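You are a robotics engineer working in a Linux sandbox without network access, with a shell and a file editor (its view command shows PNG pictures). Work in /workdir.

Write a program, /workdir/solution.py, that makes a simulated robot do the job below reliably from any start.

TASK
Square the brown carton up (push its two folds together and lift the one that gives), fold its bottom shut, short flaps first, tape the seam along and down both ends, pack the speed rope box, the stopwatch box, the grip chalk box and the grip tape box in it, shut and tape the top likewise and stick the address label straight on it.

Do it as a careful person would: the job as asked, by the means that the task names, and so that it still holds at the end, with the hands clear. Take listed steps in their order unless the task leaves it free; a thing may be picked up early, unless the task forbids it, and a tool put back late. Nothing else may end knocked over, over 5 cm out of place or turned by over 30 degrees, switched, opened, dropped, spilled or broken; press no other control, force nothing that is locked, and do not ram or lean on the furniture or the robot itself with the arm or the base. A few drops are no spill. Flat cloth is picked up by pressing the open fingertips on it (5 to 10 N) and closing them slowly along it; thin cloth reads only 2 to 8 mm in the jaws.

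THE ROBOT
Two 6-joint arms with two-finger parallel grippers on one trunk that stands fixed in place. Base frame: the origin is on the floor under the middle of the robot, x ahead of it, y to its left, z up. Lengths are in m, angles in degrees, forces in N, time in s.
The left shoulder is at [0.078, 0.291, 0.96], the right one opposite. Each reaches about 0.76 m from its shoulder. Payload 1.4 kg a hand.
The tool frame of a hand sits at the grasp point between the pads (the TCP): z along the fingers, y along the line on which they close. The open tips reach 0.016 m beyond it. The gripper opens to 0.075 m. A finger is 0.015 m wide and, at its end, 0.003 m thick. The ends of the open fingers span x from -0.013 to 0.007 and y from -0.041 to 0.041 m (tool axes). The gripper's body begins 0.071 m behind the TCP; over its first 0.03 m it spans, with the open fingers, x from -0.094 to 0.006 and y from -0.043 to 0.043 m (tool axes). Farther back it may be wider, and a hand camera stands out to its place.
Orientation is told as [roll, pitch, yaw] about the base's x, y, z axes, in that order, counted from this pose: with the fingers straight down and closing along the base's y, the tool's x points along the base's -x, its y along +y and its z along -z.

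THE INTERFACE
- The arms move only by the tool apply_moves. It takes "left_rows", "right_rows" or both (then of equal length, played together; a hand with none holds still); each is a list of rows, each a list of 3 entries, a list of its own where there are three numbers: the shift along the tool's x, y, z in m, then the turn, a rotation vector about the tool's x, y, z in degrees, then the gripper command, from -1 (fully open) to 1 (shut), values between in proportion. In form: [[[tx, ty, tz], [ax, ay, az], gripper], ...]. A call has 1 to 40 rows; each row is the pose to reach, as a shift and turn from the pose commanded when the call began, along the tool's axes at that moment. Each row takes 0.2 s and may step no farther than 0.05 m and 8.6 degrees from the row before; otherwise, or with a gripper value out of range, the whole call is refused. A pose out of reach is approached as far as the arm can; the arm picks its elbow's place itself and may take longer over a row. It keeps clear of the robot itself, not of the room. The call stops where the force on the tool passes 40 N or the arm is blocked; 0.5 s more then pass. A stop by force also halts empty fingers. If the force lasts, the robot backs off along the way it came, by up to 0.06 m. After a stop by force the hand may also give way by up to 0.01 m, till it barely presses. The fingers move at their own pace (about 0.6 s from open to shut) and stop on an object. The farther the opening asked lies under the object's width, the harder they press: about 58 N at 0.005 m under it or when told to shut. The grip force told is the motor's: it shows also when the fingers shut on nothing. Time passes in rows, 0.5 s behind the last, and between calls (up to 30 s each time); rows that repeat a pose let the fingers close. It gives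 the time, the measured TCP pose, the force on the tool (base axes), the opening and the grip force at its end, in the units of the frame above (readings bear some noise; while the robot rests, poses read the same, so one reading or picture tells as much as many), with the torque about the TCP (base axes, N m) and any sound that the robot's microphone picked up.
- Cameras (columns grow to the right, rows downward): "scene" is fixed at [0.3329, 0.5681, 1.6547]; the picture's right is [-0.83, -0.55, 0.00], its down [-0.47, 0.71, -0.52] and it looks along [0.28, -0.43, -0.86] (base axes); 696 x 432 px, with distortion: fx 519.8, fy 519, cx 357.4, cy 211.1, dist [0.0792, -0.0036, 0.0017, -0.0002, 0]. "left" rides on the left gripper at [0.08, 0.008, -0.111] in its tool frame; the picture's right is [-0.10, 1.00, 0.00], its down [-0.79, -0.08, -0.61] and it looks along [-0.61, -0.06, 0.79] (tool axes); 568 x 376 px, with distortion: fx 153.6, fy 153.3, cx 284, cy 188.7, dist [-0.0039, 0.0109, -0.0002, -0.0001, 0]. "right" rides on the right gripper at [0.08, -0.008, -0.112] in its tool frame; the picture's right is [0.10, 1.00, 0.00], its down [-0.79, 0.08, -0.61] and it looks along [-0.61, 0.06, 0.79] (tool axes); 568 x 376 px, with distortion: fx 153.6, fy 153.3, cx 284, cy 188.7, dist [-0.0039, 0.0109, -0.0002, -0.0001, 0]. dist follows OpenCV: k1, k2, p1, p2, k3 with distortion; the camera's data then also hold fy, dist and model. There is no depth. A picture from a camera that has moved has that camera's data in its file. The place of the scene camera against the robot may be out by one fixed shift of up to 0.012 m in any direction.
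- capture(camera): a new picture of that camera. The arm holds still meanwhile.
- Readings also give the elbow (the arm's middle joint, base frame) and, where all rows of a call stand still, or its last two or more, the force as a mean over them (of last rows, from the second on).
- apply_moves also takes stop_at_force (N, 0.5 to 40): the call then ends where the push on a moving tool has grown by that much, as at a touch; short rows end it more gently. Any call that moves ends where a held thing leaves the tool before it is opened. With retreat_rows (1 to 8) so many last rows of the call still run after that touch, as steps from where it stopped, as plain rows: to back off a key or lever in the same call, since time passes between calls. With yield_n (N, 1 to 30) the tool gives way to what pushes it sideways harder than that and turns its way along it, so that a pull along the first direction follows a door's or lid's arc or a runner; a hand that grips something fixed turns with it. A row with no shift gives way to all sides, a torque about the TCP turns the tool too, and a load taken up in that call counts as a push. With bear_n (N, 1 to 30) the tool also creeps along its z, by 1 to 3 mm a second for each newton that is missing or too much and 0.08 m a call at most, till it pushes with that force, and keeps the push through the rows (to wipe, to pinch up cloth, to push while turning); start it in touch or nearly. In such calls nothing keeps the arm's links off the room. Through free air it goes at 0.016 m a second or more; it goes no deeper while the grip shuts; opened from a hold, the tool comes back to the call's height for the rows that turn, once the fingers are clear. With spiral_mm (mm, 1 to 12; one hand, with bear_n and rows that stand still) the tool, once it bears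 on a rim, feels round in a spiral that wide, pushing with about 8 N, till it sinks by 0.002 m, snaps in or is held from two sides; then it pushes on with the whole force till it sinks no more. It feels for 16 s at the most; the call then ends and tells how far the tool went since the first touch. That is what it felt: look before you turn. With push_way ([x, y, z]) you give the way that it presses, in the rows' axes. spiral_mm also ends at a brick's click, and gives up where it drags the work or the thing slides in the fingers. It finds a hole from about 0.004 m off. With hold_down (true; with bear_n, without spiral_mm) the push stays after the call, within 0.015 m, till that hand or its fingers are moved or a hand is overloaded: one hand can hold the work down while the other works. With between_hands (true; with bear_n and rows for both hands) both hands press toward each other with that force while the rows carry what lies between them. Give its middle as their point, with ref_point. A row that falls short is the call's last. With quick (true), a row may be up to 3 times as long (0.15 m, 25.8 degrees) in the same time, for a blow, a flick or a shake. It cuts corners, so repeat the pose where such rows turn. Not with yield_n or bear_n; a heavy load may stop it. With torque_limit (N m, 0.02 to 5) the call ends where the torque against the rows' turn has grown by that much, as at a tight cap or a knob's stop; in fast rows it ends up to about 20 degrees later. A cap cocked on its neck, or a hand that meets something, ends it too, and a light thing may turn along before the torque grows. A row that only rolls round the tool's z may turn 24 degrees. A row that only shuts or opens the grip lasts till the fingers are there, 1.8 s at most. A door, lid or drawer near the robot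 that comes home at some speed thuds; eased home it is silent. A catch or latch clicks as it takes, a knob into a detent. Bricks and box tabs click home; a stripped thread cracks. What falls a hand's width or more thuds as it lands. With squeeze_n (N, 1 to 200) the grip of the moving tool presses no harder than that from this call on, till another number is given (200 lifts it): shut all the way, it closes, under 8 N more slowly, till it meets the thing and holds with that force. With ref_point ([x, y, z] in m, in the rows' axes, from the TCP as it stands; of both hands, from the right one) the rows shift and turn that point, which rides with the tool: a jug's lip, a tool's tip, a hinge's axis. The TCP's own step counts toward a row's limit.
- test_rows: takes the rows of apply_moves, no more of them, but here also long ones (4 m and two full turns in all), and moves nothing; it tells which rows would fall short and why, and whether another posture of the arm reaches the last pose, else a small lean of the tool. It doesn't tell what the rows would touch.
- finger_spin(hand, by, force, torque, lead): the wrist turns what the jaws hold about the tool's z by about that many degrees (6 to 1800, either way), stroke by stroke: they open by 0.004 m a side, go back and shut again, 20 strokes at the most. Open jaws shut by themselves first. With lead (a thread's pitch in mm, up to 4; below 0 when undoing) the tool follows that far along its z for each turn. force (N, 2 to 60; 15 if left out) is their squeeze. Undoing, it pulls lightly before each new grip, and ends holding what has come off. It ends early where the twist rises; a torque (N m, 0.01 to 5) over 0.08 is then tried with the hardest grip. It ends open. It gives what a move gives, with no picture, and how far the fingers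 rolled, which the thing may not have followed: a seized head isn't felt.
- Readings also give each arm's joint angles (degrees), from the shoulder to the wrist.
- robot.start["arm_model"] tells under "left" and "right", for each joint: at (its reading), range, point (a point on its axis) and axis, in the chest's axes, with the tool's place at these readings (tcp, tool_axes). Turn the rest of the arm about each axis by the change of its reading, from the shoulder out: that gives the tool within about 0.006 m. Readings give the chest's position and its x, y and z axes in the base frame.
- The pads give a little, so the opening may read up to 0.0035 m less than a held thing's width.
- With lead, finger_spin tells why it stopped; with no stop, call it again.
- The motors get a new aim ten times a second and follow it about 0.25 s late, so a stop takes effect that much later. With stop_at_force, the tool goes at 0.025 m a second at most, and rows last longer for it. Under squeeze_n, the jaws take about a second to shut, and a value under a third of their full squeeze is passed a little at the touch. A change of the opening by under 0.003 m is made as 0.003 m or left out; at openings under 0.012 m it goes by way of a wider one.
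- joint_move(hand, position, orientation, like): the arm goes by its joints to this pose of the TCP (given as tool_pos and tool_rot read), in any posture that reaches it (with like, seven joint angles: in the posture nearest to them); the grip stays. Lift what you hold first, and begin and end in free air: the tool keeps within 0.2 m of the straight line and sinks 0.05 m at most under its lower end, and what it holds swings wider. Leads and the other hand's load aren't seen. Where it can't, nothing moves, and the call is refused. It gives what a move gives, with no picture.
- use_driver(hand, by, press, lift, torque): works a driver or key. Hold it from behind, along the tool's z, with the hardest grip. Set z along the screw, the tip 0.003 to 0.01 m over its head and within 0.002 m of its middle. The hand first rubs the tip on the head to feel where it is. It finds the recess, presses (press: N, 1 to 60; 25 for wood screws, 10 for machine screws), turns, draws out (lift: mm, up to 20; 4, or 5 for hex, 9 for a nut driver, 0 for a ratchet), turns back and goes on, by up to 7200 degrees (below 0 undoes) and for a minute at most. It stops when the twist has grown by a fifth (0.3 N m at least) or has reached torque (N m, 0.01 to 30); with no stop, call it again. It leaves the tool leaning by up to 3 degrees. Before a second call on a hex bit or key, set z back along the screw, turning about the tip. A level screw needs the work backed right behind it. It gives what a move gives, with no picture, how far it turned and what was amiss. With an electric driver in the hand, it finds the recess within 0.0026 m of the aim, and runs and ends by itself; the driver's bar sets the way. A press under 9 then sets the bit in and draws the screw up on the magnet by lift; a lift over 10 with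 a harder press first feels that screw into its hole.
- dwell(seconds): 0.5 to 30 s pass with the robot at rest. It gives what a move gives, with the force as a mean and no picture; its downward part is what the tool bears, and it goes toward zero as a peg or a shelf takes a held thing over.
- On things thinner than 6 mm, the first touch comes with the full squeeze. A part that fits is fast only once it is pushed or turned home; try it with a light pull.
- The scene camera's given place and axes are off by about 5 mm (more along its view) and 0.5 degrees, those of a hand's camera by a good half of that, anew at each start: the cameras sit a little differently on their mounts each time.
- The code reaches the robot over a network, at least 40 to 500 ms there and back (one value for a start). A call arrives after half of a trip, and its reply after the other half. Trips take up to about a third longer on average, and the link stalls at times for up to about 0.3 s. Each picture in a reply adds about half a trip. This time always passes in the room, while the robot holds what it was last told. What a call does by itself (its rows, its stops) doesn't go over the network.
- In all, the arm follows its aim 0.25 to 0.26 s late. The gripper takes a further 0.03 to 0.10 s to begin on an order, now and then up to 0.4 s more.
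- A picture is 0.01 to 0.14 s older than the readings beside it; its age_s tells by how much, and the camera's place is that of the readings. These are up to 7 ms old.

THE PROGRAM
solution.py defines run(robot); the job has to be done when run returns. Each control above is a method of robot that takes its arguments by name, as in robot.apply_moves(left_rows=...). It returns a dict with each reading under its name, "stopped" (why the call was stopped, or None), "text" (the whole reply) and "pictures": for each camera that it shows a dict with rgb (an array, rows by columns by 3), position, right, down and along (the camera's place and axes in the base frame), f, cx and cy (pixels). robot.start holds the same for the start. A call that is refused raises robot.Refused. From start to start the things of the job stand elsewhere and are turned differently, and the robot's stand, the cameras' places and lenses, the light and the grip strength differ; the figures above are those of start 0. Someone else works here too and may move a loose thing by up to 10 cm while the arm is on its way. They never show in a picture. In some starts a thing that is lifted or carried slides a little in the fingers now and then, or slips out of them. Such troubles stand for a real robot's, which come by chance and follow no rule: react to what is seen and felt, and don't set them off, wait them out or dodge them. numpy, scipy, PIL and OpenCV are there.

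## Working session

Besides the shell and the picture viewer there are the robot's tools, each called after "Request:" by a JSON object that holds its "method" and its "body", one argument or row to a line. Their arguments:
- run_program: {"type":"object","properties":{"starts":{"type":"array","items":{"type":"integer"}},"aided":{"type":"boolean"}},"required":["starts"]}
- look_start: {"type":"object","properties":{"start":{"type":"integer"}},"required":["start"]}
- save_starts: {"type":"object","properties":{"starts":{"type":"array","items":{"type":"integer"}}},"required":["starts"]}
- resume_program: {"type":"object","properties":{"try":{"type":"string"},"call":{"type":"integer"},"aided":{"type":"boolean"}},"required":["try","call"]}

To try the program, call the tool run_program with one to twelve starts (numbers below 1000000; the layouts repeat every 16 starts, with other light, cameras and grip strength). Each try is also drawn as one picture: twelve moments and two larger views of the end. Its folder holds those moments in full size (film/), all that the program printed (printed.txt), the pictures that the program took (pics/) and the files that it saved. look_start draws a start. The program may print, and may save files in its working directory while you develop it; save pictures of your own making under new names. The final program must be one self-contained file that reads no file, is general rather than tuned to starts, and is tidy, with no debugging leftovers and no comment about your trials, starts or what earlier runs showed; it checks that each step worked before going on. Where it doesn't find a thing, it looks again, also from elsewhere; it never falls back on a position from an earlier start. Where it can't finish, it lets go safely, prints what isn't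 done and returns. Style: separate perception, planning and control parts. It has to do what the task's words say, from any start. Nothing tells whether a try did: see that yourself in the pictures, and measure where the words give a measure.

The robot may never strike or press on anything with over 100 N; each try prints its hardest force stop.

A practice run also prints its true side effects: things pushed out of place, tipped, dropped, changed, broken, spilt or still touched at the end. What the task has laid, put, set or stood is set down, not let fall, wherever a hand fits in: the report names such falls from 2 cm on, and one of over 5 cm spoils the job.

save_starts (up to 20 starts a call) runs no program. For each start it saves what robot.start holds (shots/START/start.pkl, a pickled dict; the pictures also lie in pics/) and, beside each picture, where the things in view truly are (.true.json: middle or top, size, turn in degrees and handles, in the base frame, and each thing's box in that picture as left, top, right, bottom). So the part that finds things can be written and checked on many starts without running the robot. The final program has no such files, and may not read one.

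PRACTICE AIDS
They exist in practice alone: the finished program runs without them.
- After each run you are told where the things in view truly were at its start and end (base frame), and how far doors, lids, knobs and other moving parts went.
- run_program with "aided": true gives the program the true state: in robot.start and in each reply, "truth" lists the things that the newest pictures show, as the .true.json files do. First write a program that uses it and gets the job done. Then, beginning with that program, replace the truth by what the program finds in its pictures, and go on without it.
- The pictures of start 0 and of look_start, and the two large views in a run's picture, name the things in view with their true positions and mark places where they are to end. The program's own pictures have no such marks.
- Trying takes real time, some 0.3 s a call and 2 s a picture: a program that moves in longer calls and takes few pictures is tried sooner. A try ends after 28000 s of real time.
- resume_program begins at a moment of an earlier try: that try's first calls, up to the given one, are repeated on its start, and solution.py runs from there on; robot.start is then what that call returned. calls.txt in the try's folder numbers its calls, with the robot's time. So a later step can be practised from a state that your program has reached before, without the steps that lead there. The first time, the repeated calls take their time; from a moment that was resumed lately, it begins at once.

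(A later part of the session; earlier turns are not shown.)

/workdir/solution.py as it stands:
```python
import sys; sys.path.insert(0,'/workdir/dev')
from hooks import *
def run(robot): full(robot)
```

```bash
cd /workdir/dev; cat src/40_skills.py | sed -n 666,890p; cat src/25_planning.py
```

```text
    """The carton that rests on its shut end, seen from its other end."""
    return Carton(carton.pose @ Pose(FREE, ry(180)), 180 - carton.shear, lower=(90,) * 4)


def tumbling_needs(carton):
    shapes, moments = [], []
    while carton.pose.R[2, 2] > -0.7:
        tumble = Tumble(carton, carton)
        shapes += [tumble.turned(0), tumble.turned(45)]
        moments += [tumble.hold(angle) for angle in (0, 90)]
        carton = tumble.turned(90)
    upright = turned_over(carton)
    return shapes + [upright.folded({1: -110, 3: -110})], moments + [flaps_pushed(spreading_pushes(upright), angle) for angle in (0, -124)]


def tumbling_place(worker):
    carton = worker.carton
    x, y, _ = vec(max(0.45, mat_front(worker) + 0.075), -0.07, 0) - carton.pose.at(Tumble.CENTRE)
    return carton.varied(x, y, -carton.heading)


def tumble_once(worker):
    hands, carton = worker.hands, worker.carton
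    tumble = Tumble(carton, worker.planner.station("carton", tumbling_place(worker), tumbling_needs))
    take_by_the_sides(worker, functools.partial(tumble.hold, 0, 0))
    hands.load.update(left=(0.45, TIP), right=(0.45, TIP))
    hands.together(*[tumble.hold(angle, 0.012) for angle in (0, 10, 20, 30, 40, 50, 60, 70, 80, 85)], speed=0.06, rest=2)
    worker.things["carton"] = tumble.turned(90)
    leave_the_sides(worker, functools.partial(tumble.hold, 90, 0))
    worker.look("carton", tumble.turned(90), tumble.turned(0), carton)


def spread_long_flaps(worker):
    hands, pushes = worker.hands, spreading_pushes(worker.carton)
    start = max(worker.carton.upper[1::2])
    worker.go(**flaps_pushed(pushes, start, gap=0.002, beyond=0.067))
    hands.together(flaps_pushed(pushes, start, gap=0.009, beyond=0.027), flaps_pushed(pushes, start, gap=0.009), speed=0.05)
    swing(hands, pushes, start, -124)
    hands.together(flaps_pushed(pushes, -100, 0.1), flaps_pushed(pushes, -75), flaps_pushed(pushes, -60),
                   flaps_pushed(pushes, -60, gap=0.03, beyond=0.017), speed=0.05)
    look_at_flaps(worker, {1: -62, 3: -62})


def turn_over(worker):
    bring(worker, tumbling_place(worker), tumbling_needs, slide_by_the_sides, content=1)
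    worker.until(lambda: worker.carton.pose.R[2, 2] < -0.9, lambda: tumble_once(worker), "turn the carton over", 5)
    worker.things["carton"] = turned_over(worker.carton)
    worker.until(lambda: max(worker.carton.upper[1::2]) < -45, lambda: spread_long_flaps(worker), "spread the long flaps")


def taking_needs(box):
    way = Way(box.pose @ Packing.grasp(box), WIDE)
    return [box], [{"right": way}]


def handing_needs(box):
    shapes, moments = taking_needs(box)
    return shapes, moments + [{"left": Way(box.pose @ box_grasp(box, 0, 0.02, -15), WIDE)}]


def facing_ahead(box):
    return box.put(*box.pose.p[:2], wrap(box.pose.yaw, 180))


def hand_over(worker, name):
    """Brings a box to where the right hand can take it as it is to be packed."""
    def spot():
        wish = box_at(worker, name, max(0.38, mat_front(worker) + 0.05), worker.carton.pose.p[1] + 0.235, 0)
        return worker.planner.station(name, wish, handing_needs, (0, 15, 30, -15))

    shift_box(worker, name, spot, lambda box: worker.planner.merit(name, facing_ahead(box), taking_needs) > 0.25, 8)


def take_box(worker, name):
    hand_over(worker, name)
    if name not in worker.packed:
        box = worker.things[name] = facing_ahead(worker.things[name])
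        worker.pick("right", name, Way(Packing.grasp(box), WIDE), box.size[1], 25)
        worker.hands.shift("right", 0.03 * Z)


def put_in(worker):
    hands, cargo = worker.hands, worker.cargo["right"]
    worker.go(right=Packing(worker.carton, worker.packed).descent(cargo.thing, cargo.grasp)[0])
    views = [worker.picture("right"), worker.view("left", worker.carton.corners(), [])]
    packing = Packing(worker.look("carton", hands=["left"], views=views), worker.packed)
    *above, floor = packing.descent(cargo.thing, worker.check_cargo("right", views))
    worker.park("left")
    hands.move("right", *above, speed=0.08, rest=2)
    hands.settle("right")
    hands.lower("right", floor)
    worker.release("right", None)
    on_others = hands.pose("right").p[2] > floor.pose.p[2] + 0.015
    worker.stow(cargo.thing.but(pose=packing.place(cargo.thing, 0.035 * on_others)))
    hands.set_jaws("right", cargo.thing.size[1] + 0.008)
    hands.move("right", Way(hands.target("right")) + 0.025 * Z, *packing.way_out())
    worker.look_inside()


def shove_rope(worker):
    hands, packing = worker.hands, Packing(worker.carton, worker.packed)
    ways = packing.shove()
    worker.pinch("left", packing_pinch, 0.05 * Z)
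    worker.go(right=ways[0])
    hands.move("right", *ways[1:3], speed=0.06, rest=2)
    hands.move("right", *ways[3:5], speed=0.03, rest=2)
    hands.move("right", ways[5], *packing.way_out(0.012))
    worker.unpinch("left", 0.04 * Z + 0.04 * worker.carton.pose.R[:, 1])
    worker.look_inside()


def part_boxes(worker):
    """Opens the jaws between two boxes, to make room for the last."""
    hands, packing = worker.hands, Packing(worker.carton, worker.packed)
    above, between = packing.parting()
    worker.go(right=packing.way_out()[-1])
    worker.park("left")
    hands.move("right", Way(jaws=SHUT), packing.way_out()[0], above, speed=0.08, rest=3)
    hands.settle("right")
    if packing.gap()[1] > 0.01 and hands.lower("right", between):
        hands.set_jaws("right", *np.arange(0.015, 0.076, 0.006))
        hands.move("right", Way(jaws=0.05))
    hands.move("right", *packing.way_out())
    worker.look_inside()


def packing_needs(carton):
    packing, moments = Packing(carton), [{"right": Way(towing_pinch(carton), SHUT)}]
    for name in Packing.ORDER[:3]:
        box = Box(name, carton.pose)
        moments += [{"right": packing.descent(box, Packing.grasp(box))[k]} for k in (1, -1)]
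    return [carton], moments + [{"right": way, "left": Way(packing_pinch(carton), SHUT)} for way in packing.shove()[2:5:2]]


def pack(worker):
    def packing():
        return Packing(worker.carton, worker.packed)

    wish = worker.carton.put(max(0.42, mat_front(worker) + 0.06), max(mat_right(worker) + 0.11, -0.26), 0)
    bring(worker, wish, packing_needs, functools.partial(tow, holds=TOWING_HOLDS, weight=Carton.WEIGHT), (0, 8, -8, 16), 1)
    for name in Packing.ORDER:
        with contextlib.suppress(Failed):  # without room on the floor, a box comes to rest on the others
            if name == Packing.CHALK:
                worker.until(lambda: packing().room_beside_rope() > 0.094, lambda: shove_rope(worker), "shove the rope to the wall")
            if name == Packing.WATCH:
                worker.until(lambda: packing().gap()[1] > 0.072, lambda: part_boxes(worker), "part the boxes", 2)
        worker.until(lambda: name in worker.packed, lambda: put_in(worker) if worker.cargo else take_box(worker, name), f"pack the {name}", 8)


# =====================================================================================
# The job: the label
# =====================================================================================

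def label_taking(label):
    """The right hand at the label that stands out of the feeder, and on its way back."""
    stages = ((0, 0), (0.02, 0.003), (0.05, 0.008), (0.09, 0.02))
    return [Way(label.pose @ label_grasp(25) + label.pose.R @ (-far, 0, high), SHUT) for far, high in stages]


def labelling_needs(worker, carton):
    place, taking = label_place(carton), [{"right": way} for way in label_taking(worker.things["label feeder"].label())]
    laying = {"right": Way(place @ label_grasp(35), SHUT), "left": label_press(place)}
    return [carton], [laying, side_hold(carton)], worker.planner.room_for([], taking)


def take_label(worker):
    hands, back = worker.hands, -worker.things["label feeder"].pose.R[:, 0]
    worker.go(right=Way(label_taking(worker.things["label feeder"].label())[0].pose, 0.03) + (0.05 * back + 0.06 * Z))
    label = worker.confirm("label feeder", "right").label()
    at, *away = label_taking(label)
    worker.descend("right", at.pose, 0.04 * back)
    worker.cargo["right"] = Cargo("address label", label, label_grasp(0), hands.grip("right", 15))
    hands.move("right", *away, speed=0.03, rest=2)
    if lies_there(label, [worker.picture("right")], worker.things["label feeder"].blocks()[:1]):
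        worker.release("right", None)
        raise Failed("the label stayed on the feeder")


def lay_label(worker):
    """The left fingertip tacks the label's free end down before the jaws let go."""
    hands, tilt = worker.hands, label_grasp(35) @ label_grasp(0).inverse()
    shown, views = Label(label_shown(worker.carton)), []
    worker.go(right=Way(shown.pose @ worker.cargo["right"].grasp, loose=True))
    for _ in range(2):
        views.append(worker.view("left", np.vstack([shown.corners()] * 4 + [worker.carton.corners()[:32]]), [], views, shown.pose.R[:, 2]))
    place = label_place(worker.look("carton", hands=["left"], views=views))
    pose = place @ tilt @ worker.check_cargo("right", views) + 0.008 * Z
    worker.go(right=Way(pose + 0.045 * Z, loose=True))
    worker.go(left=label_press(place) + (0.05 * Z + 0.06 * Y))
    worker.descend("right", pose, 0.035 * Z)
    hands.move("left", label_press(place) + 0.02 * Z, label_press(place), Way(push=-5 * Z), speed=0.05, rest=3)
    worker.release("right", Label(place))
    hands.set_jaws("right", 0.012)
    hands.move("right", pose - 0.03 * place.R[:, 0], speed=0.03)
    hands.shift("right", 0.08 * Z - 0.03 * Y)
    worker.park("right")


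def press_label(worker):
    hands, place = worker.hands, worker.things["address label"].pose
    if hands.target("left").gap(label_press(place).pose)[0] > 0.03:
        worker.go(left=label_press(place) + 0.04 * Z)
    for x, y in ((0, 0), (-0.028, 0.015), (-0.028, -0.015), (0.03, -0.015), (0.03, 0.015)):
        hands.move("left", Way(push=FREE), Way(hands.target("left")) + 0.012 * Z, label_press(place, x, y) + 0.012 * Z,
                   label_press(place, x, y), Way(push=-5 * Z), speed=0.05, rest=2)
    hands.move("left", Way(push=FREE), label_press(place) + 0.07 * Z)
    return worker.look("address label")


def stick_label(worker):
    pressed = []

    def laid():
        label = worker.things.get("address label")
        return label is not None and worker.carton.surrounds(label.pose.p) and label.pose.p[2] > worker.carton.pose.p[2] + 0.04

    wish = worker.carton.put(*worker.carton.pose.p[:2], 0)
    bring(worker, wish, functools.partial(labelling_needs, worker), slide_by_the_sides, (0, -10, 10, -20, 20), 0.8)
    worker.until(laid, lambda: (lay_label if worker.cargo else take_label)(worker), "lay the label on", 6)
    worker.until(lambda: pressed, lambda: pressed.append(press_label(worker)), "press the label down", 2)
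    if abs(wrap(pressed[0].pose.yaw - worker.carton.heading, 180)) > 6:
        raise Failed("the label is not straight")


# =====================================================================================
# Planning: places, grasps, viewpoints and routes
# =====================================================================================

HOME, PARK, HIGH = vec(5, 10, 85, 65, 90, 0), vec(-15, 10, 85, 65, 90, 0), vec(0, 5, 70, 60, 90, 0)
LOOKOUTS = [vec(*posture) for posture in itertools.product((-15, 0, 15, 30), (-10, 12, 35), (65, 85, 105), (25, 55, 80), (60, 90, 120), (0,))]
LOOKOUTS += [vec(*posture) for posture in itertools.product((-5, 5, 15), (45,), (55,), (30, 55), (60, 90), (-80,))]
SIDE_ZONE = Block(Pose((0.5, -0.855, TABLE)), (1.0, 0.4, 0.15))
NOTHING = np.zeros((0, 4))


def clearance(balls, obstacles):
    return (obstacles.distances(balls[:, :3]) - balls[:, 3]).min(initial=1.0)


def apart(first, second):
    """The gap between two arms' balls. The robot keeps a wide berth about its upper arms."""
    radii = [balls[:, 3] + 0.04 * (np.arange(len(balls)) >= len(balls) - 5) for balls in (first, second)]
    return (np.linalg.norm(first[:, None, :3] - second[:, :3], axis=-1) - radii[0][:, None] - radii[1]).min()


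class Limb:
    """An arm as it stands, with its jaws' opening and the balls, in the tool's frame, of what it carries."""

    def __init__(self, arm, angles, jaws, cargo=NOTHING):
        self.arm, self.angles, self.jaws, self.cargo = arm, angles, jaws, cargo

    def at(self, angles):
        return Limb(self.arm, angles, self.jaws, self.cargo)

    def balls(self):
        return np.vstack([placed(self.cargo, self.arm.tool(self.angles)), arm_balls(self.arm, self.angles, self.jaws)])

    def ways_off(self):
        """Postures above this one."""
        tool = self.arm.tool(self.angles)
        shifts = (0.05 * Z, 0.12 * Z, 0.04 * Z - 0.06 * tool.R[:, 2])
        postures = [self.arm.solve(self.arm.eased(tool + shift)) for shift in shifts]
        return [posture for posture in postures if self.arm.margin(posture) > 0]


class Planner:
    """Plans among the things as they were last seen. An ease of 1 is comfortable, one of 0 only just possible."""

    def __init__(self, arms, things):
        self.arms, self.things = arms, things

    def others(self, *names):
        return [thing for name, thing in self.things.items() if thing and name not in names + ("mat",)]

    def without(self, *names):
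        return Planner(self.arms, {name: thing for name, thing in self.things.items() if name not in names})

    def obstacles(self, *without):
        return Blocks([SIDE_ZONE] + hulls(self.others(*without)))

    def table(self):
        mat = self.things.get("mat") or Mat(Pose((0.35, 0, MAT)))
        return Blocks([Block(mat.pose @ Pose((0.5 - MAT_SIZE[0] / 2, 0, -0.1)), (1, 2, 0.2))])

    def overhang(self, thing):
        """What it counts against a place that the thing stands out over the table's front or left edge, or the carton over the mat."""
        local = self.things["mat"].pose.local(thing.footing())[:, :2]
        off_table = max(-local[:, 0].min() - MAT_SIZE[0] / 2, local[:, 1].max() - 0.43)
        off_mat = (abs(local) - MAT_SIZE[:2] / 2).max()
        return max(0, off_table - 0.03) / 0.03 + np.clip(off_mat - 0.03, 0, 0.05) / 0.25 * isinstance(thing, Carton)

    def foothold(self, way):
        """The ease of a fingertip that presses on the mat: it would catch on the mat's edge."""
        tip = self.things["mat"].pose.local(way.pose.at(TIP))
        if way.push is None or way.push[2] >= 0 or tip[2] > 0.01:
            return 1.0
        return 0.4 + max(-0.012, (MAT_SIZE[:2] / 2 - abs(tip[:2])).min()) / 0.03

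    def room_for(self, shapes, moments):
        """Balls that cover these shapes, and the arms at these moments."""
        limbs = [Limb(self.arms[hand], self.arms[hand].solve(way.pose_for(self.arms[hand])), WIDE if way.jaws is None else way.jaws)
                 for moment in moments for hand, way in moment.items()]
        return np.vstack([NOTHING] + [thing_balls(shape) for shape in shapes] + [limb.balls() for limb in limbs if limb.angles is not None])

    def ease(self, name, shapes, moments, room=NOTHING, enough=-9.0):
        """The ease with which these shapes of a thing, and the hands at these moments, fit in; gives up under `enough`.

        The shapes also have to leave some room free, which is given by balls."""
        obstacles, table, fingers = self.obstacles(name), self.table(), 2 * len(FINGER_BALLS)
        worst = min([1.0, clearance(room, Blocks(hulls(shapes))) / 0.02] + [clearance(thing_balls(shape), obstacles) / 0.012 for shape in shapes])
        for moment in moments:
            bodies = []
            for hand, way in moment.items():
                arm = self.arms[hand]
                pose = arm.eased(way.pose, 8) if way.loose else way.pose
                angles = arm.solve(pose)
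                worst = min(worst, (arm.margin(angles) + 1) / 8, 1 - pose.gap(way.pose)[1] / 40)
                if worst < enough or angles is None:
                    return worst
                bodies.append(arm_balls(arm, angles, WIDE if way.jaws is None else way.jaws))
                tips, rest = bodies[-1][:fingers], bodies[-1][fingers:]
                rising = np.vstack([bodies[-1][:fingers + len(BODY_BALLS)] + (0, 0, height, 0) for height in (0.035, 0.07)])
                room = min(clearance(np.vstack([tips, rising]), obstacles), clearance(rest, obstacles) - 0.005, clearance(rest, table))
                worst = min(worst, room / 0.012, self.foothold(way))
            if len(bodies) == 2:
                worst = min(worst, apart(*bodies) / 0.012)
        return worst

    def merit(self, name, thing, needs, enough=-9.0):
        """How good the thing's place is for needs(thing), which gives what ease() asks for."""
        overhang = self.overhang(thing)
        return -9.0 if 1 - overhang < enough else self.ease(name, *needs(thing), enough=enough + overhang) - overhang

    def station(self, name, wish, needs, turns=(0,), reach=0.12):
        """The thing at the best place near the wished one."""
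        steps = np.arange(-reach, reach + 1e-6, 0.015)
        best, best_score = wish, -9.0
        for cost, *change in sorted((math.hypot(x, y) / 0.3 + abs(turn) / 70, x, y, turn) for x in steps for y in steps for turn in turns):
            if 1 - cost < best_score:
                break
            score = self.merit(name, wish.varied(*change), needs, best_score + cost) - cost
            if score > best_score:
                best, best_score = wish.varied(*change), score
        return best

    def glide(self, name, thing, goal):
        """Poses by which a thing slides to its goal, clear of the others."""
        obstacles, balls = self.obstacles(name), placed(thing_balls(thing), thing.pose.inverse())
        first, last = [clearance(placed(balls, pose), obstacles) for pose in (thing.pose, goal.pose)]

        def slack(path):
            poses = [a.blend(b, t) for a, b in zip([thing.pose] + path, path) for t in np.linspace(0.1, 1, 10)]
            wanted = np.interp(np.linspace(0, 1, len(poses) + 1)[1:], (0, 0.4, 0.6, 1), np.minimum(0.012, (first, 1, 1, last)) - 0.002)
            return min(0, *(clearance(placed(balls, pose), obstacles) - least for pose, least in zip(poses, wanted)))

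        path, halfway, steps = [goal.pose], (thing.pose.p + goal.pose.p) / 2, (-0.1, -0.05, -0.02, 0, 0.02, 0.05, 0.1)
        if slack(path) < 0:
            bends = sorted(itertools.product(steps[:-1], steps, (0.5, 0.1, 0.9)), key=lambda bend: math.hypot(*bend[:2]))
            path = max([path] + [[Pose(halfway + (x, y, 0), thing.pose.blend(goal.pose, t).R), goal.pose] for x, y, t in bends], key=slack)
        return path

    def box_holds(self, name):
        """The ways to take hold of a box where it lies, best first: score, hand and grasp."""
        box, holds = self.things[name], []
        for cost, grasp, opening in box_holds(box):
            if holds and 1 - cost < holds[0][0] - 0.4:
                break
            for hand in HANDS:
                way = Way(box.pose @ grasp, opening)
                score = self.ease(name, [], [{hand: way}], enough=0.2)
                if score > 0.2:
                    holds = sorted(holds + [(score - cost, hand, Way(grasp, opening))], key=lambda hold: -hold[0])
        return holds

    def drag(self, name, spot):
        """The hand, its touch and the goal for drawing a box toward a spot; None if there is no way."""
        box, mat = self.things[name], self.things["mat"]
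        step = [] if box.on_the_mat() else [mat.but(pose=mat.pose + 0.015 * Z)]
        obstacles, balls = Blocks([SIDE_ZONE] + hulls(self.others(name) + step)), thing_balls(box)

        def room(there):
            shift = np.r_[there.pose.p - box.pose.p, 0]
            return min(clearance(balls + t * shift, obstacles) for t in np.linspace(0.1, 1, 10))

        def worth(there, cost, hand, touch):
            return self.ease(name, [], [{hand: Way(there.pose @ touch, SHUT)}], enough=-1) - cost

        def far(there):
            outreach = min(np.linalg.norm((there.pose.p - arm.base.p)[:2]) for arm in self.arms.values())
            return np.linalg.norm(there.pose.p - spot.pose.p) + 4 * max(0, outreach - 0.58)

        touches = [(cost, hand, touch) for hand, arm in self.arms.items() for cost, touch in box_drags(arm, box)
                   if arm.reaches(box.pose @ touch) > 1]
        touches = sorted(touches, key=lambda touch: -worth(box, *touch))[:12]
        goals = [box.varied(length * cosd(way), length * sind(way), 0) for way in range(0, 360, 15) for length in (0.02, 0.04, 0.07, 0.1)]
        for goal in sorted(goals, key=far):
            if not touches or far(goal) > far(box) - 0.008:
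                return None
            if room(goal) > min(0.002, room(box) - 0.001):
                best = max(touches, key=lambda touch: min(worth(box, *touch), worth(goal, *touch)))
                if worth(goal, *best) > min(worth(box, *touches[0]), -0.6) - 0.3 > -2.2:
                    return *best[1:], goal

    def route(self, limb, goal, other, other_at_last):
        """The postures by which an arm gets to its goal, and by how much it keeps more than the wanted clearance.

        Near its start and its goal, it may be as close to things as it has to be there."""
        obstacles, table, beside, arm = self.obstacles(), self.table(), other.balls(), limb.arm

        def room(angles, beside=beside):
            balls = limb.at(angles).balls()
            return min(clearance(balls, obstacles), clearance(balls, table), apart(balls, beside) + 0.005, (arm.margin(angles) + 3) / 100)

        ends = [(arm.tool(limb.angles).p, room(limb.angles) - 0.004), (arm.tool(goal).p, room(goal, other_at_last.balls()) - 0.004)]

        @functools.cache
        def slack(a, b):
            postures = np.linspace(nodes[a], nodes[b], 2 + int(abs(nodes[a] - nodes[b]).max() / 3))[1:]
            return min(room(q) - min(0.025, *(least + 0.1 * np.linalg.norm(arm.tool(q).p - p) for p, least in ends)) for q in postures)

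        nodes, stages = [limb.angles, goal], []
        for postures in (limb.ways_off(), [HOME, PARK, HIGH], limb.at(goal).ways_off()):
            stages.append([()] + [(len(nodes) + k,) for k in range(len(postures))])
            nodes += postures
        paths = sorted(((0, *sum(vias, ()), 1) for vias in itertools.product(*stages)),
                       key=lambda path: sum(abs(nodes[a] - nodes[b]) @ (2, 2, 1.5, 1, 1, 0.5) + 5 for a, b in zip(path, path[1:])))
        best = None
        for path in paths:
            least = min(slack(a, b) for a, b in zip(path, path[1:]))
            if best is None or least > best[1]:
                best = [nodes[k] for k in path[1:]], least
            if least >= 0:
                break
        return best

    def routes(self, limbs, goals):
        """The hands' routes in the order in which they are best taken, and their least slack; one may have to wait aside first."""
        best, orders = None, list(itertools.permutations(goals.items()))
        last = {hand: limb.at(goals.get(hand, limb.angles)) for hand, limb in limbs.items()}
        for legs in orders + [((order[1][0], PARK), *order) for order in orders if len(order) > 1]:
            now, plan, least = dict(limbs), [], 1.0
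            for hand, goal in legs:
                postures, slack = self.route(now[hand], goal, now[OTHER[hand]], last[OTHER[hand]])
                now[hand], least = now[hand].at(goal), min(least, slack)
                plan.append((hand, postures))
            if best is None or least > best[1] + 0.003 * (len(legs) > 2):
                best = plan, least
            if least >= 0:
                break
        return best

    def lookout(self, limb, other, lens, points, hiding, seen_from, facing=None):
        """The posture that shows these points best, past the hiding blocks and from elsewhere than the places seen from.

        They may be of a surface that is facing some way."""
        arm, lens, beside, hiding = limb.arm, copy.copy(lens), other.balls(), Blocks(hiding)

        def worth(angles):
            lens.pose = arm.tool(angles) @ arm.mount
            rays = points - lens.pose.p
            distances = np.linalg.norm(rays, axis=1)
            rays, centres = rays / distances[:, None], beside[:, :3] - lens.pose.p
            along = rays @ centres.T
            behind_arm = ((centres ** 2).sum(1) - along ** 2 < beside[:, 3] ** 2) & (along > 0) & (along < distances[:, None])
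            seen = lens.shows(points) & ~behind_arm.any(1) & (hiding.hits(lens.pose.p, rays).min(0, initial=9) > distances)
            novelty = min([1.0] + [np.linalg.norm(lens.pose.p - place) / 0.2 for place in seen_from])
            fullness = np.minimum(1, 0.25 / distances) * (1 if facing is None else np.maximum(0, -rays @ facing))
            return (seen * fullness).mean() * (0.2 + 0.8 * novelty) - abs(angles - limb.angles).max() / 600

        obstacles, table = self.obstacles(), self.table()
        for angles in sorted(LOOKOUTS + [limb.angles], key=worth, reverse=True):
            balls = limb.at(angles).balls()
            if angles is limb.angles or min(clearance(balls, obstacles), clearance(balls, table) - 0.03, apart(balls, beside),
                                            arm.margin(angles) / 200) > 0.04:
                return angles
```

```bash
cd /workdir/dev; cat src/20_gestures.py
```

```text
# =====================================================================================
# Planning: how the hands stand to the things
# =====================================================================================

class Way:
    """A waypoint: the tool's pose, the jaws' opening, and the force to exert at a point given in the tool's frame.

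    What is left out stays as it was. A loose pose may lean as far as it takes to be within reach."""

    def __init__(self, pose=None, jaws=None, push=None, at=TIP, loose=False):
        self.pose, self.jaws, self.push, self.at, self.loose = pose, jaws, push, at, loose

    def __add__(self, shift):
        """The same waypoint somewhere else, in free air."""
        return Way(self.pose + shift, self.jaws, FREE, loose=True)

    def pushing(self, force):
        return Way(self.pose, self.jaws, force, self.at, self.loose)

    def pose_for(self, arm):
        return arm.eased(self.pose) if self.loose else self.pose


def shifted(moment, shift):
    """A moment gives the waypoints of one hand or both by name."""
    return {hand: way + shift for hand, way in moment.items()}


def at_tip(point, R):
    return Pose(point - R @ TIP, R)


def pinch(carton, wall, toward, angle=0.0, offset=0.04, lean=45.0):
    """The jaws across a flap, with the hand leaning along its edge to the side that `toward` points to."""
    flap = carton.hinge(wall) @ Pose(FREE, rx(-angle))
    s = np.sign(flap.R[:, 0] @ toward)
    return flap @ Pose((s * offset, 0, 0.055), axes((-s * sind(lean), 0, -cosd(lean)), s * X))


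def side_pinch(carton, hand, wall, angle=0.0):
    """A long flap held by the hand from its own side."""
    return pinch(carton, wall, SIDE[hand] * carton.pose.R[:, 0], angle)


def end_pinch(carton, wall, angle):
    """A long flap held at its near end, so that the hand can turn it shut; more upright while it is spread toward the trunk."""
    return pinch(carton, wall, -carton.pose.R[:, 0], angle, 0.083, np.interp(angle, (-60, -20), (56, 68)) if wall == 3 else 68)


def off_the_end(carton, pose):
    """The shift that takes the fingertips at this pose out beyond the near end of the long flaps."""
    return -(carton.pose.local(pose.at(TIP))[0] + 0.11) * carton.pose.R[:, 0]


def towing_pinch(carton, side=-1):
    return pinch(carton, 2, side * carton.pose.R[:, 1], 0, 0, 20)


def packing_pinch(carton):
    """The left hand holds the near short flap, against the shove."""
    return pinch(carton, 2, carton.pose.R[:, 1], 0, 0.055, 55)


TOWING_HOLDS = [("right", towing_pinch), ("right", functools.partial(towing_pinch, side=1)), ("left", packing_pinch)]


class FlapPush:
    """A closed fingertip that shuts a flap (sign 1) or spreads it (-1).

    attitude(angle) is its rotation in the carton's frame, spot(angle) its place along the hinge and out from it."""

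    def __init__(self, carton, wall, sign, attitude, spot=lambda angle: (0, 0.053)):
        self.carton, self.hinge, self.sign, self.attitude, self.spot = carton, carton.hinge(wall), sign, attitude, spot

    def normal(self, angle):
        return self.sign * self.hinge.R @ vec(0, cosd(angle), -sind(angle))

    def stand_off(self, angle, R):
        normal = self.normal(angle)
        return (0.001 + abs(normal @ R) @ (0.0075, 0.003, 0)) * normal

    def way(self, angle, moment=0.0, gap=0.0, beyond=0.0):
        R, normal, (along, radius) = self.carton.pose.R @ self.attitude(angle), self.normal(angle), self.spot(angle)
        point = self.hinge.at(along, (radius + beyond) * sind(angle), (radius + beyond) * cosd(angle))
        return Way(at_tip(point - self.stand_off(angle, R) - gap * normal, R), SHUT, moment / radius * normal, loose=True)

    def angle(self, pose, about):
        """The flap's angle that follows from the hand's pose."""
        _, inward, up = self.hinge.local(pose.at(TIP) + self.stand_off(about, pose.R))
        return atand(inward, up)


def short_flap_push(carton, hand, aside=0.0):
    inward = -SIDE[hand] * X

    def attitude(angle):
        lean = np.interp(angle, (0, 90, 130, 150), (52, 45, 33, 20))
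        return axes(sind(lean) * inward - cosd(lean) * Z, -Z - inward)

    return FlapPush(carton, 1 - SIDE[hand], 1, attitude, lambda angle: (-aside, np.interp(angle, (20, 110), (0.062, 0.05))))


def top_short_flap_pushes(carton):
    far = FlapPush(carton, 0, 1, lambda angle: ry(10) @ from_rpy(0, np.interp(angle, (0, 90, 128), (-36, -22, -15)), 90))
    return {"left": short_flap_push(carton, "left"), "right": far}


def long_flap_pushes(carton):
    return {"left": FlapPush(carton, 1, 1, lambda angle: axes((0.707, -0.55, -0.707), -Z), lambda angle: (0.022, 0.054)),
            "right": FlapPush(carton, 3, 1, lambda angle: axes((-0.2, 0.643, -0.766), -Z), lambda angle: (0.022, 0.054))}


def covering_push(carton):
    """The right fingertip on the long flap that the left hand has turned."""
    return FlapPush(carton, 1, 1, lambda angle: rz(90) @ from_rpy(0, -25, 0), lambda angle: (-0.015, 0.056))


def spreading_pushes(carton):
    return {hand: FlapPush(carton, 2 + SIDE[hand], -1,
                           lambda angle, s=SIDE[hand]: from_rpy(s * np.interp(-angle, (0, 60, 90, 125), (6, 0, 0, 15)), -15, 0))
            for hand in HANDS}


def flaps_pushed(pushes, *arguments, **settings):
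    return {hand: push.way(*arguments, **settings) for hand, push in pushes.items()}


def presser(carton):
    """The open fingertips on both short flaps."""
    return Way(carton.pose @ at_tip(vec(0, -0.018, 0.046), rz(90) @ from_rpy(0, -25, 0)), WIDE)


def astride(carton, angle, aside=False, force=0.0):
    """The open fingertips on both long flaps, near the end at which the tape is cut; set aside, they follow the left flap and push it."""
    span = 2 * (0.076 - 0.052 * sind(angle) + 0.002 * cosd(angle))
    point = vec(-0.06, aside * max(0, span - WIDE) / 2, 0.053 + 0.052 * cosd(angle))
    pose = at_tip(point, axes((sind(40), 0, -cosd(40)), -Z))
    return Way(carton.pose @ pose, min(span, WIDE), -force * carton.pose.R @ vec(0, cosd(angle), sind(angle)),
               pose.local(point + aside * min(span, WIDE) / 2 * Y))


def holding_down(carton):
    """The force of the hand astride the seam, a little along its fingers to spare the wrist."""
    return carton.pose.R @ vec(2.7, 0, -16)


def steadying(carton):
    """A closed fingertip beside the tape, clear of the gun's way."""
    return Way(carton.pose @ at_tip(vec(-0.04, 0.052, 0.05), axes((0.433, -0.75, -0.5), -Z) @ rz(270)), SHUT, -12 * Z)


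def by_the_sides(carton, point, pitch, force=0.0, gap=0.0, roll=40):
    """Both closed fingertips on the long walls, on the line across the carton through this point."""
    R = rz(carton.heading)
    return {hand: Way(at_tip(point - s * (0.08 + gap) * R[:, 1], R @ from_rpy(roll * s, pitch, 0)), SHUT, s * force * R[:, 1])
            for hand, s in SIDE.items()}


def fingertip_on(hand, point, push=FREE):
    return Way(at_tip(point, from_rpy(30 * SIDE[hand], -15, 0)), SHUT, push, loose=True)


class Squaring:
    """The left fingertip stops the left fold on the mat; the right hand pushes the other fold toward it and up.

    The flat carton gives only to a push at the height of its hinge, which is where the edge of one finger stands while the other
    rests on the mat. Once it is a little open, the fold is taken between the open fingertips."""

    FLAT = 2.0

    def __init__(self, carton):
        self.floor = Pose((*carton.hinge(3).at(0, 0, -carton.HINGE[3])[:2], MAT), rz(carton.pose.yaw))
        self.facing, self.along = self.floor.R @ rz(90), self.floor.R[:, 0]
        self.flat = carton.shear < 15
        self.start = self.FLAT if self.flat else carton.shear

    def stop(self, gap=0.0, push=FREE):
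        return Way(at_tip(self.floor.at(-0.104 - gap, 0, 0), self.facing @ from_rpy(-43, 0, 0)), SHUT, push, loose=True)

    def diagonal(self, shear):
        return self.floor.R @ unit(vec(0.2 + 0.15 * cosd(shear), 0, 0.15 * sind(shear)))

    def fold(self, shear, push=FREE, gap=0.0):
        if self.flat:
            jaws, roll, on_wall, at = 0.008, 40, vec(0.15 + gap, 0, 0), TIP + 0.007 * Y
        else:
            jaws, roll, at = 0.03, np.interp(shear, (90, 135), (36, 24)), TIP - 0.015 * Y
            on_wall = vec(0.137 + gap, 0, -np.interp(shear, (20, 50), (0.009, 0.004)) - gap * sind(shear))
        R = self.facing @ from_rpy(roll, -10 * (not self.flat), 0)
        return Way(Pose(self.floor.at(vec(0.1, 0, 0.0037) + ry(-shear) @ on_wall) - R @ at, R), jaws, push, at, loose=True)

    def raising(self, shear, force=4.0):
        """It takes a great force to break the flat carton open, and little afterward."""
        force = np.interp(shear, (17, 26, 40, 80), (force, min(force, 12), 8, 4)) if self.flat else min(4, 1.5 + (shear - self.start) / 12)
        return {"left": self.stop(0, 0.85 * force * (self.diagonal(shear) @ self.along) * self.along - 8 * Z),
                "right": self.fold(shear, -force * self.diagonal(shear) - np.interp(shear, (self.FLAT, 6), (4, 0)) * Z)}

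    def overbending(self, shear):
        """Pressed from above, the tube stays in place by itself."""
        return self.fold(shear, -1.2 * self.along - 5 * Z)

    def around(self, pressed=False):
        """Both hands a little way off the folds."""
        return {"left": self.stop(0.007, -8 * Z * pressed), "right": self.fold(self.start, -3 * Z * (pressed and self.flat), 0.012)}


class Erecting:
    """The right hand wedges the upper flap of the lying tube in its jaws, carries the tube tilted and stands it up over its far edge."""

    EDGE, DEPTH, SLOPE = vec(0, -0.077, -0.123), 0.031, 45
    STAGES = ((12, 0.1, 0), (22, 0.3, 0), (33, 0.7, 0.005), (33, 1, 0.005), (38, 1, 0), (50, 1, 0), (65, 1, 0), (80, 1, 0), (89, 1, 0))

    def __init__(self, lying, standing):
        self.lying = lying
        self.feet = [Pose((*pose.at(self.EDGE)[:2], MAT), rz(pose.yaw)) for pose in (lying.pose, standing.pose)]

    def tilted(self, tilt, share, lift):
        foot = self.feet[0].blend(self.feet[1], share)
        R = foot.R @ rx(90 - tilt)
        return self.lying.but(pose=Pose(foot.p + lift * Z - R @ self.EDGE, R))

    def wedging(self, carton, tilt, opening=None):
        """The hand, no flatter than it can be, with the flap's edge on its lower finger."""
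        angle = max(0, self.SLOPE - tilt)
        opening = opening or self.DEPTH * sind(angle) / cosd(angle)
        edge = carton.hinge(1) @ Pose(carton.FLAP * Z)
        return edge @ Pose(FREE, rx(angle)) @ (edge.inverse() @ side_pinch(carton, "right", 1) - opening / 2 * Y)

    def approach(self):
        out = self.lying.pose.R[:, 2]
        return [Way(self.wedging(self.lying, 0, opening) + far * out, opening) for opening, far in ((0.06, 0.04), (0.06, -0.002), (0.038, -0.004))]

    def ways(self):
        return [Way(self.wedging(self.tilted(*stage), stage[0]), SHUT, -np.interp(stage[0], (33, 50), (0, 2)) * Z) for stage in self.STAGES]


class Tumble:
    """A quarter turn of the carton away from the robot, held between the fingertips at its centre of mass."""

    CENTRE = vec(0, 0, -0.012)

    def __init__(self, carton, place):
        self.carton = carton
        self.start, self.place = [Pose(there.pose.at(self.CENTRE), rz(there.heading)) for there in (carton, place)]

    def turned(self, angle, lift=0.0):
        base = self.start.blend(self.place, min(1, angle / 40))
        R = base.R @ ry(angle) @ self.start.R.T @ self.carton.pose.R
        height = -((self.carton.pose.local(self.carton.corners()) - self.CENTRE) @ R[2]).min()
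        return self.carton.but(pose=Pose(vec(*base.p[:2], MAT + height + lift) - R @ self.CENTRE, R))

    def hold(self, angle, lift=0.0, force=9.0, gap=0.0):
        carton = self.turned(angle, lift)
        return by_the_sides(carton, carton.pose.at(self.CENTRE), min(angle, 85) - 70, force, gap)


class Taping:
    """The gun's way down the far end wall, along the seam and down the near one: rows of the roller's place along the
    seam and above the top, the gun's tilt, and the force along the seam and upward."""

    APPROACH = [(-0.14, 0.03, 70, 0, 0), (-0.135, -0.032, 85, 0, 0)]
    FIRST_WALL = [(-0.115, -0.032, 85, 5, 0), (-0.115, -0.005, 85, 5, 0), (-0.115, 0, 85, 1, 0), (-0.112, 0.024, 82, 0, 0)]
    FIRST_HALF = [(-0.09, 0.022, 80, 0, 0), (-0.09, 0.012, 80, 0, -5), (-0.04, 0.012, 80, 1, -5), (0, 0.012, 80, 1, -5)]
    SECOND_HALF = [(0.05, 0.012, 60, 1, -5), (0.09, 0.012, 45, 1, -5), (0.097, 0.012, 42, 0, -1), (0.125, 0.02, 38, 0, 0)]
    LAST_WALL = [(0.125, -0.008, 36, 0, 0), (0.124, -0.022, 34, 0, 0), (0.115, -0.022, 34, -3.5, 0), (0.115, -0.043, 34, -3.5, 0)]
    CUT = [(0.115, -0.043, 42, -3, 0), (0.115, -0.043, 48, -3, 0), (0.117, -0.043, 55, -3, 0), (0.12, -0.043, 62, -3, 0)]

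    def __init__(self, carton, grasp):
        self.top, self.grasp = carton.pose @ Pose(0.05 * Z, rz(180)), grasp

    def way(self, x, z, tilt, along, up):
        R = self.top.R @ np.column_stack([(-cosd(tilt), 0, -sind(tilt)), (-sind(tilt), 0, cosd(tilt)), Y])
        gun = Pose(self.top.at(x, 0, z) - R @ Gun.ROLLER, R)
        return Way(gun @ self.grasp, SHUT, self.top.R @ vec(along, 0, up), self.grasp.local(Gun.ROLLER))

    @staticmethod
    def leaving(tilt):
        return [(0.14, -0.043, tilt, 0, 0), (0.15, 0.03, 62, 0, 0)]

    def moments(self, rows, holder):
        """The gun's waypoints while the left hand holds the carton down against its pull."""
        return [{"right": self.way(*row), "left": holder.pushing(holder.push - 0.5 * row[3] * self.top.R[:, 0])} for row in rows]


# Where the tool stands in the frame of what it holds.
GUN_CARRYING_GRASP = Pose((-0.058, -0.0177, -0.005), from_rpy(0, -30, 0))
GUN_TAPING_GRASP = Pose((-0.062, -0.0177, -0.005), from_rpy(0, 20, 180))


def box_grasp(box, offset, depth, lean):
    return at_tip(vec(offset, 0, box.size[2] / 2 - depth), from_rpy(0, lean, 0))


def box_holds(box):
    """Grasps with what they cost and the opening that they need, cheapest first. Skewed ones reach farther."""
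    holds = []
    for lean, roll, twist, flip in itertools.product((0, -15, 15, 25, 35, 45, 50), (0, -10, 10, -20, 20), (0, -10, 10, -20, 20), (0, 180)):
        width = box.size[1] / cosd(twist) / cosd(roll)
        opening = width + (0.015 + 0.02 * sind(abs(lean))) * abs(sind(twist)) + 0.012
        height = max(box.size[2] - 0.02, 0.003 + opening / 2 * abs(sind(roll)) + 0.0075 * sind(abs(lean)))
        if opening <= WIDE and height + width / 2 * abs(sind(roll)) <= box.size[2] - 0.006:
            grasp = at_tip(vec(0, 0, height - box.size[2] / 2), rz(twist + flip) @ rx(roll) @ from_rpy(0, -lean, 0))
            holds.append((abs(lean) / 120 + (abs(roll) + abs(twist)) / 50, grasp, min(WIDE, opening + 0.01)))
    return sorted(holds, key=lambda hold: hold[0])


def box_drags(arm, box):
    """The side of a closed fingertip on a box's top, from all sides and with what each way costs."""
    outward = atand(*(box.pose.p - arm.base.p)[1::-1])
    for lean, turn, spin in itertools.product((30, 38, 44, 50), range(-120, 121, 20), (90, -90)):
        out = rz(outward + turn) @ X
        R = rotation(lean * np.cross(out, Z)) @ from_rpy(0, 0, outward + turn + spin)
        yield lean / 60, box.pose.inverse() @ at_tip(box.pose.at(0, 0, box.size[2] / 2 + 0.002) - 0.008 * out * (not box.on_the_mat()), R)


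def label_grasp(incline):
    return at_tip(vec(-0.03, 0, 0), axes((cosd(incline), 0, -sind(incline)), -Y))


class Packing:
    """The rope lies along the carton's left wall; the other boxes stand crosswise beside it, the lowest one last and in the middle.

    What is packed is given by name, in the carton's frame."""

    ORDER = ROPE, CHALK, TAPE, WATCH = "speed rope box", "grip chalk box", "grip tape box", "stopwatch box"
    PLACES = dict(zip(ORDER, ((-0.012, 0.008, 0), (0.037, -0.023, -90), (-0.037, -0.031, -90), (0, -0.033, -90))))
    FLOOR, TIPS = Carton.FLOOR, -0.011

    def __init__(self, carton, packed=None):
        self.frame, self.packed = carton.pose, packed or {}
        self.level = max([0.036] + [box.corners()[:, 2].max() - self.FLOOR for box in self.packed.values()])

    @classmethod
    def grasp(cls, box):
        """Off the box's middle, so that the hand passes between the spread flaps."""
        return box_grasp(box, -0.045, 0.014, 8) if box.name == cls.ROPE else box_grasp(box, cls.PLACES[box.name][1] - cls.TIPS, 0.012, -9)

    def room_beside_rope(self):
        return self.packed[self.ROPE].corners()[:, 1].min() + (Carton.WIDTH - Carton.BOARD) / 2

    def gap(self):
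        """The middle and the width of the room between the two outer boxes."""
        if self.TAPE not in self.packed:
            return 0.0, 0.0
        near, far = self.packed[self.TAPE].corners()[:, 0].max(), self.packed[self.CHALK].corners()[:, 0].min()
        return np.clip((near + far) / 2, -0.02, 0.02), far - near

    def place(self, box, height=0.0, share=1.0, aside=0.0):
        x, y, yaw = self.PLACES[box.name]
        x += self.gap()[0] * (box.name == self.WATCH)
        return self.frame @ Pose((share * x, y + aside, self.FLOOR + box.size[2] / 2 + height), rz(yaw))

    def descent(self, box, grasp):
        """Waypoints from above the flaps to the floor; the last but one is just above the other boxes."""
        aside = 0.017 * (box.name != self.ROPE)
        stages = ((0.18, 0.5, aside), (0.1, 0.7, aside), (self.level + 0.014, 1, aside), (self.level + 0.01, 1, 0), (0.005, 1, 0))
        return [Way(self.place(box, *stage) @ grasp, SHUT, loose=True) for stage in stages]

    def crosswise(self, y, z, lean=-9.0, jaws=None, x=0.0):
        return Way(self.frame @ at_tip(vec(x, y, self.FLOOR + z), from_rpy(0, lean, -90)), jaws, loose=True)

    def way_out(self, x=0.0):
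        """The last waypoint gives the camera a view of all that is inside."""
        return [self.crosswise(self.TIPS, height, x=x) for height in (self.level + 0.03, 0.19)]

    def shove(self):
        """The open fingers' backs push the rope to the wall."""
        rows = ((-0.015, 0.19, -9), (-0.02, 0.08, -9), (-0.03, 0.029, -13), (0, 0.028, -6), (0.036, 0.027, 2), (0, 0.03, -4))
        return [self.crosswise(*row, WIDE, 0.012) for row in rows]

    def parting(self):
        """The shut fingertips above the gap between the outer boxes, and in it."""
        return [self.crosswise(-0.022, height, -12, SHUT, self.gap()[0]) for height in (self.level + 0.014, 0.023)]


def label_place(carton):
    """On the near long flap, with its long side along the seam."""
    return carton.pose @ Pose((0, -0.038, 0.05))


def label_shown(carton):
    """Over its place, with its face toward the left hand."""
    return label_place(carton) @ Pose(0.09 * Z, ry(30) @ rx(-45))


def label_press(place, x=0.025, y=0.0):
    return Way(at_tip(place.at(x, y, 0), axes((0, -sind(50), -cosd(50)), -Z)), SHUT, FREE, loose=True)
```

```bash
cd /workdir/dev; cat tr.sh m.sh r.sh ed.py dk.py | head -150; ls ../runs | tail -20
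```

```text
#!/bin/bash
# tr.sh run [first last]: compact trace
d=$(ls -d /workdir/runs/${1}*/ | tail -1)
grep -v "PRINT While" $d/trace.txt | sed -E 's/ zz1.0//g; s/([^0-9])0\.([0-9]{3})/\1.\2/g; s/-0\b/0/g; s/ [0-9.]+s *$//; s/ t0//; s/(grip |speed | box)//g; s/\[.stopped.*//; s/; the commanded.*//; s/ +/ /g; s/apply_moves None //' | awk -v a=${2:-0} -v b=${3:-99999} '{s=$0; sub(/^[ ~!]*/,"",s); n=s+0; if(n>0)m=n} m>=a && m<=b' | cut -c1-150
#!/bin/bash
# m.sh first last [run]: moves between these calls
d=$(ls -d /workdir/runs/${3:-}*/ | tail -1)
awk -v a=$1 -v b=$2 '$1>=a && $1<=b' $d/moves.txt | sed -E 's/ [0-9]+s ([a-z_]{1,7})[a-z_]*:/ \1:/; s/\[ +/[/g; s/ +/ /g; s/ w0\.0//g; s/ (bw|rw)=[-0-9]+//g; s/ [a-z]{3}=-?[01]\b//g; s/lag//g; s/, /,/g; s/([^0-9])0\.([0-9]{1,3})/\1.\2/g' | cut -c1-170
#!/bin/bash
# r.sh run call first_step [last_step] [name] [before-code]
cat > /workdir/solution.py <<F
import sys; sys.path.insert(0,'/workdir/dev')
from hooks import *
def run(robot):
    w=resume(robot,'$1',$2,${5:-None}); S.aid=${AID:-False}
    def before():
        ${6:-pass}
    steps(w,$3,${4:-99},before)
F
"""helpers for editing the sources"""
import re
def sub(f,old,new,n=1):
    p=[x for x in __import__('glob').glob('/workdir/dev/src/*.py') if f in x][0]; s=open(p).read()
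    assert s.count(old)>=1 and (n!=1 or s.count(old)==1),(f,old,s.count(old)); open(p,'w').write(s.replace(old,new))
def put(f,head,new):
    """replaces the def/class that begins with head"""
    p=[x for x in __import__('glob').glob('/workdir/dev/src/*.py') if f in x][0]; s=open(p).read()
    ms=list(re.finditer(r'^( *)'+re.escape(head),s,re.M)); assert len(ms)==1,(head,len(ms)); m=ms[0]; ind=len(m.group(1))
    e=re.compile(r'\n+ {0,%d}[^ \n]'%ind).search(s,m.end()); end=e.start() if e else len(s.rstrip('\n'))
    start=m.start()
    if not new.strip(): start=len(s[:start].rstrip('\n'))
    open(p,'w').write(s[:start]+new.strip('\n')+s[end:])
"""development kit: the solution's parts plus tracing, checkpoints and truth"""
import glob,pickle,os,sys,json,time,types
if 'sol' not in sys.modules:
    sol=types.ModuleType('sol'); sys.modules['sol']=sol
    for f in sorted(glob.glob('/workdir/dev/src/*.py')): exec(compile(open(f).read(),f,'exec'),sol.__dict__)
import sol
from sol import *
np.set_printoptions(precision=3,suppress=True,linewidth=200)
A=vec
def tile(ims,out,cols=2,scale=1):
    ims=[cv2.resize(np.ascontiguousarray(i[...,::-1]),None,fx=scale,fy=scale,interpolation=cv2.INTER_CUBIC if scale>=1 else cv2.INTER_AREA) for i in ims]
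    H=max(i.shape[0] for i in ims); W=max(i.shape[1] for i in ims); rows=-(-len(ims)//cols)
    o=np.zeros((rows*H,cols*W,3),np.uint8)
    for k,i in enumerate(ims): o[k//cols*H:k//cols*H+i.shape[0],k%cols*W:k%cols*W+i.shape[1]]=i
    cv2.imwrite(out,o)

def crop(v,point,r,gamma=0.8):
    c=v.project(np.asarray(point)); im=cv2.getRectSubPix(v.rgb,(2*r,2*r),(float(c[0]),float(c[1])))
    im=(255*(im/255.)**gamma).astype(np.uint8)
    return im[::-1,::-1] if v.name in HANDS else im
def things(T):
    """models from a truth dict of the start"""
    o={n:Box(n,Pose(T[n]['centre'],rz(T[n]['yaw']))) for n in Box.KINDS if n in T}
    if 'red tape gun' in T: t=T['red tape gun']; o['gun']=Gun(Pose(t['centre'],rz(t['yaw'])))
    if 'address label' in T: t=T['address label']; L=Pose(t['centre'],rz(t['yaw']+90)); o['label']=Label(L); o['feeder']=Feeder(L@Pose((0.044,0,-0.0385)))
    if 'carton leaflet' in T: t=T['carton leaflet']; o['placard']=Placard(Pose((*t['centre'][:2],0.72),rz(t['yaw']+90))@Pose((-0.094,0,0)))
    c=T['C']; F=Pose(c['centre'],rz(c['yaw'])); a=3.4
    o['carton']=Carton(F@Pose((0.076*cosd(a),0,0.076*sind(a)),rx(90)),a)
    return o
def draw(v,blocks,im=None,s=3,col=(255,255,0)):
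    if im is None: im=cv2.resize(v.rgb,None,fx=s,fy=s,interpolation=cv2.INTER_CUBIC)
    BB=Blocks(blocks)
    for b in blocks:
        for a,e in b.lines():
            P=a+np.linspace(0,1,max(2,int(np.linalg.norm(e-a)/0.006)))[:,None]*(e-a); d=P-v.pose.p; n=np.linalg.norm(d,axis=1)
            for u in v.project(P)[BB.hits(v.pose.p,d/n[:,None]).min(0)>n-0.001]: cv2.circle(im,(int(round((u[0]+0.5)*s-0.5)),int(round((u[1]+0.5)*s-0.5))),1,col,-1)
    return im
def cut(v,im,points,s=3,pad=12,size=None):
    u=v.project(points); u=u[u[:,0]>-5e3]; h,w=v.rgb.shape[:2]
    x0,y0=np.clip(u.min(0)-pad,0,(w-9,h-9)).astype(int); x1,y1=np.clip(u.max(0)+pad,(x0+8,y0+8),(w,h)).astype(int); im=im[y0*s:y1*s,x0*s:x1*s]
    if size: f=size/max(im.shape[:2]); im=cv2.resize(im,None,fx=f,fy=f,interpolation=cv2.INTER_AREA)
    return im[::-1,::-1] if v.name in HANDS else im
def plot(sets,xr,yr,size=600,step=0.5):
    im=np.full((size,size,3),255,np.uint8); f=lambda x,y:(((x-xr[0])/(xr[1]-xr[0])*size),((yr[1]-y)/(yr[1]-yr[0])*size))
    for x in np.arange(np.ceil(xr[0]/step)*step,xr[1],step): u=int(f(x,0)[0]); cv2.line(im,(u,0),(u,size),(215,215,215)); cv2.putText(im,f'{x:.1f}',(u,size-3),0,0.35,(0,0,0))
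    for y in np.arange(np.ceil(yr[0]/step)*step,yr[1],step): u=int(f(0,y)[1]); cv2.line(im,(0,u),(size,u),(215,215,215)); cv2.putText(im,f'{y:.1f}',(0,u),0,0.35,(0,0,0))
    for x,y,c in sets:
        u,w=f(np.asarray(x),np.asarray(y)); ok=(u>=0)&(u<size)&(w>=0)&(w<size); im[w[ok].astype(int),u[ok].astype(int)]=c
    return im

def pieces(v,blocks,O,s=3):
    im=cv2.resize(np.where(v.clear_to[...,None]<0.15,v.rgb//3+np.uint8([0,0,60]),v.rgb),None,fx=s,fy=s,interpolation=cv2.INTER_CUBIC); e=Edges(v,blocks,O,0.004)
    m=match_edges(np.zeros(len(e.line)),e.offsets,e.weights,np.hypot(1.5,2*roughness([e])))[0]
    for p,q,w in zip(e.pixels,e.tangent,m): cv2.line(im,tuple(((p-q)*s+1).astype(int)),tuple(((p+q)*s+1).astype(int)),(255,0,0) if w<0.15 else (255,255,0) if w<0.4 else (0,255,0),2)
    return im
104_start21
104_start22
104_start23
104_start26
105_start16
105_start17
105_start18
105_start19
105_start21
105_start22
105_start23
105_start26
106_start20
106_start24
106_start25
106_start27
106_start28
106_start29
106_start30
106_start31
```

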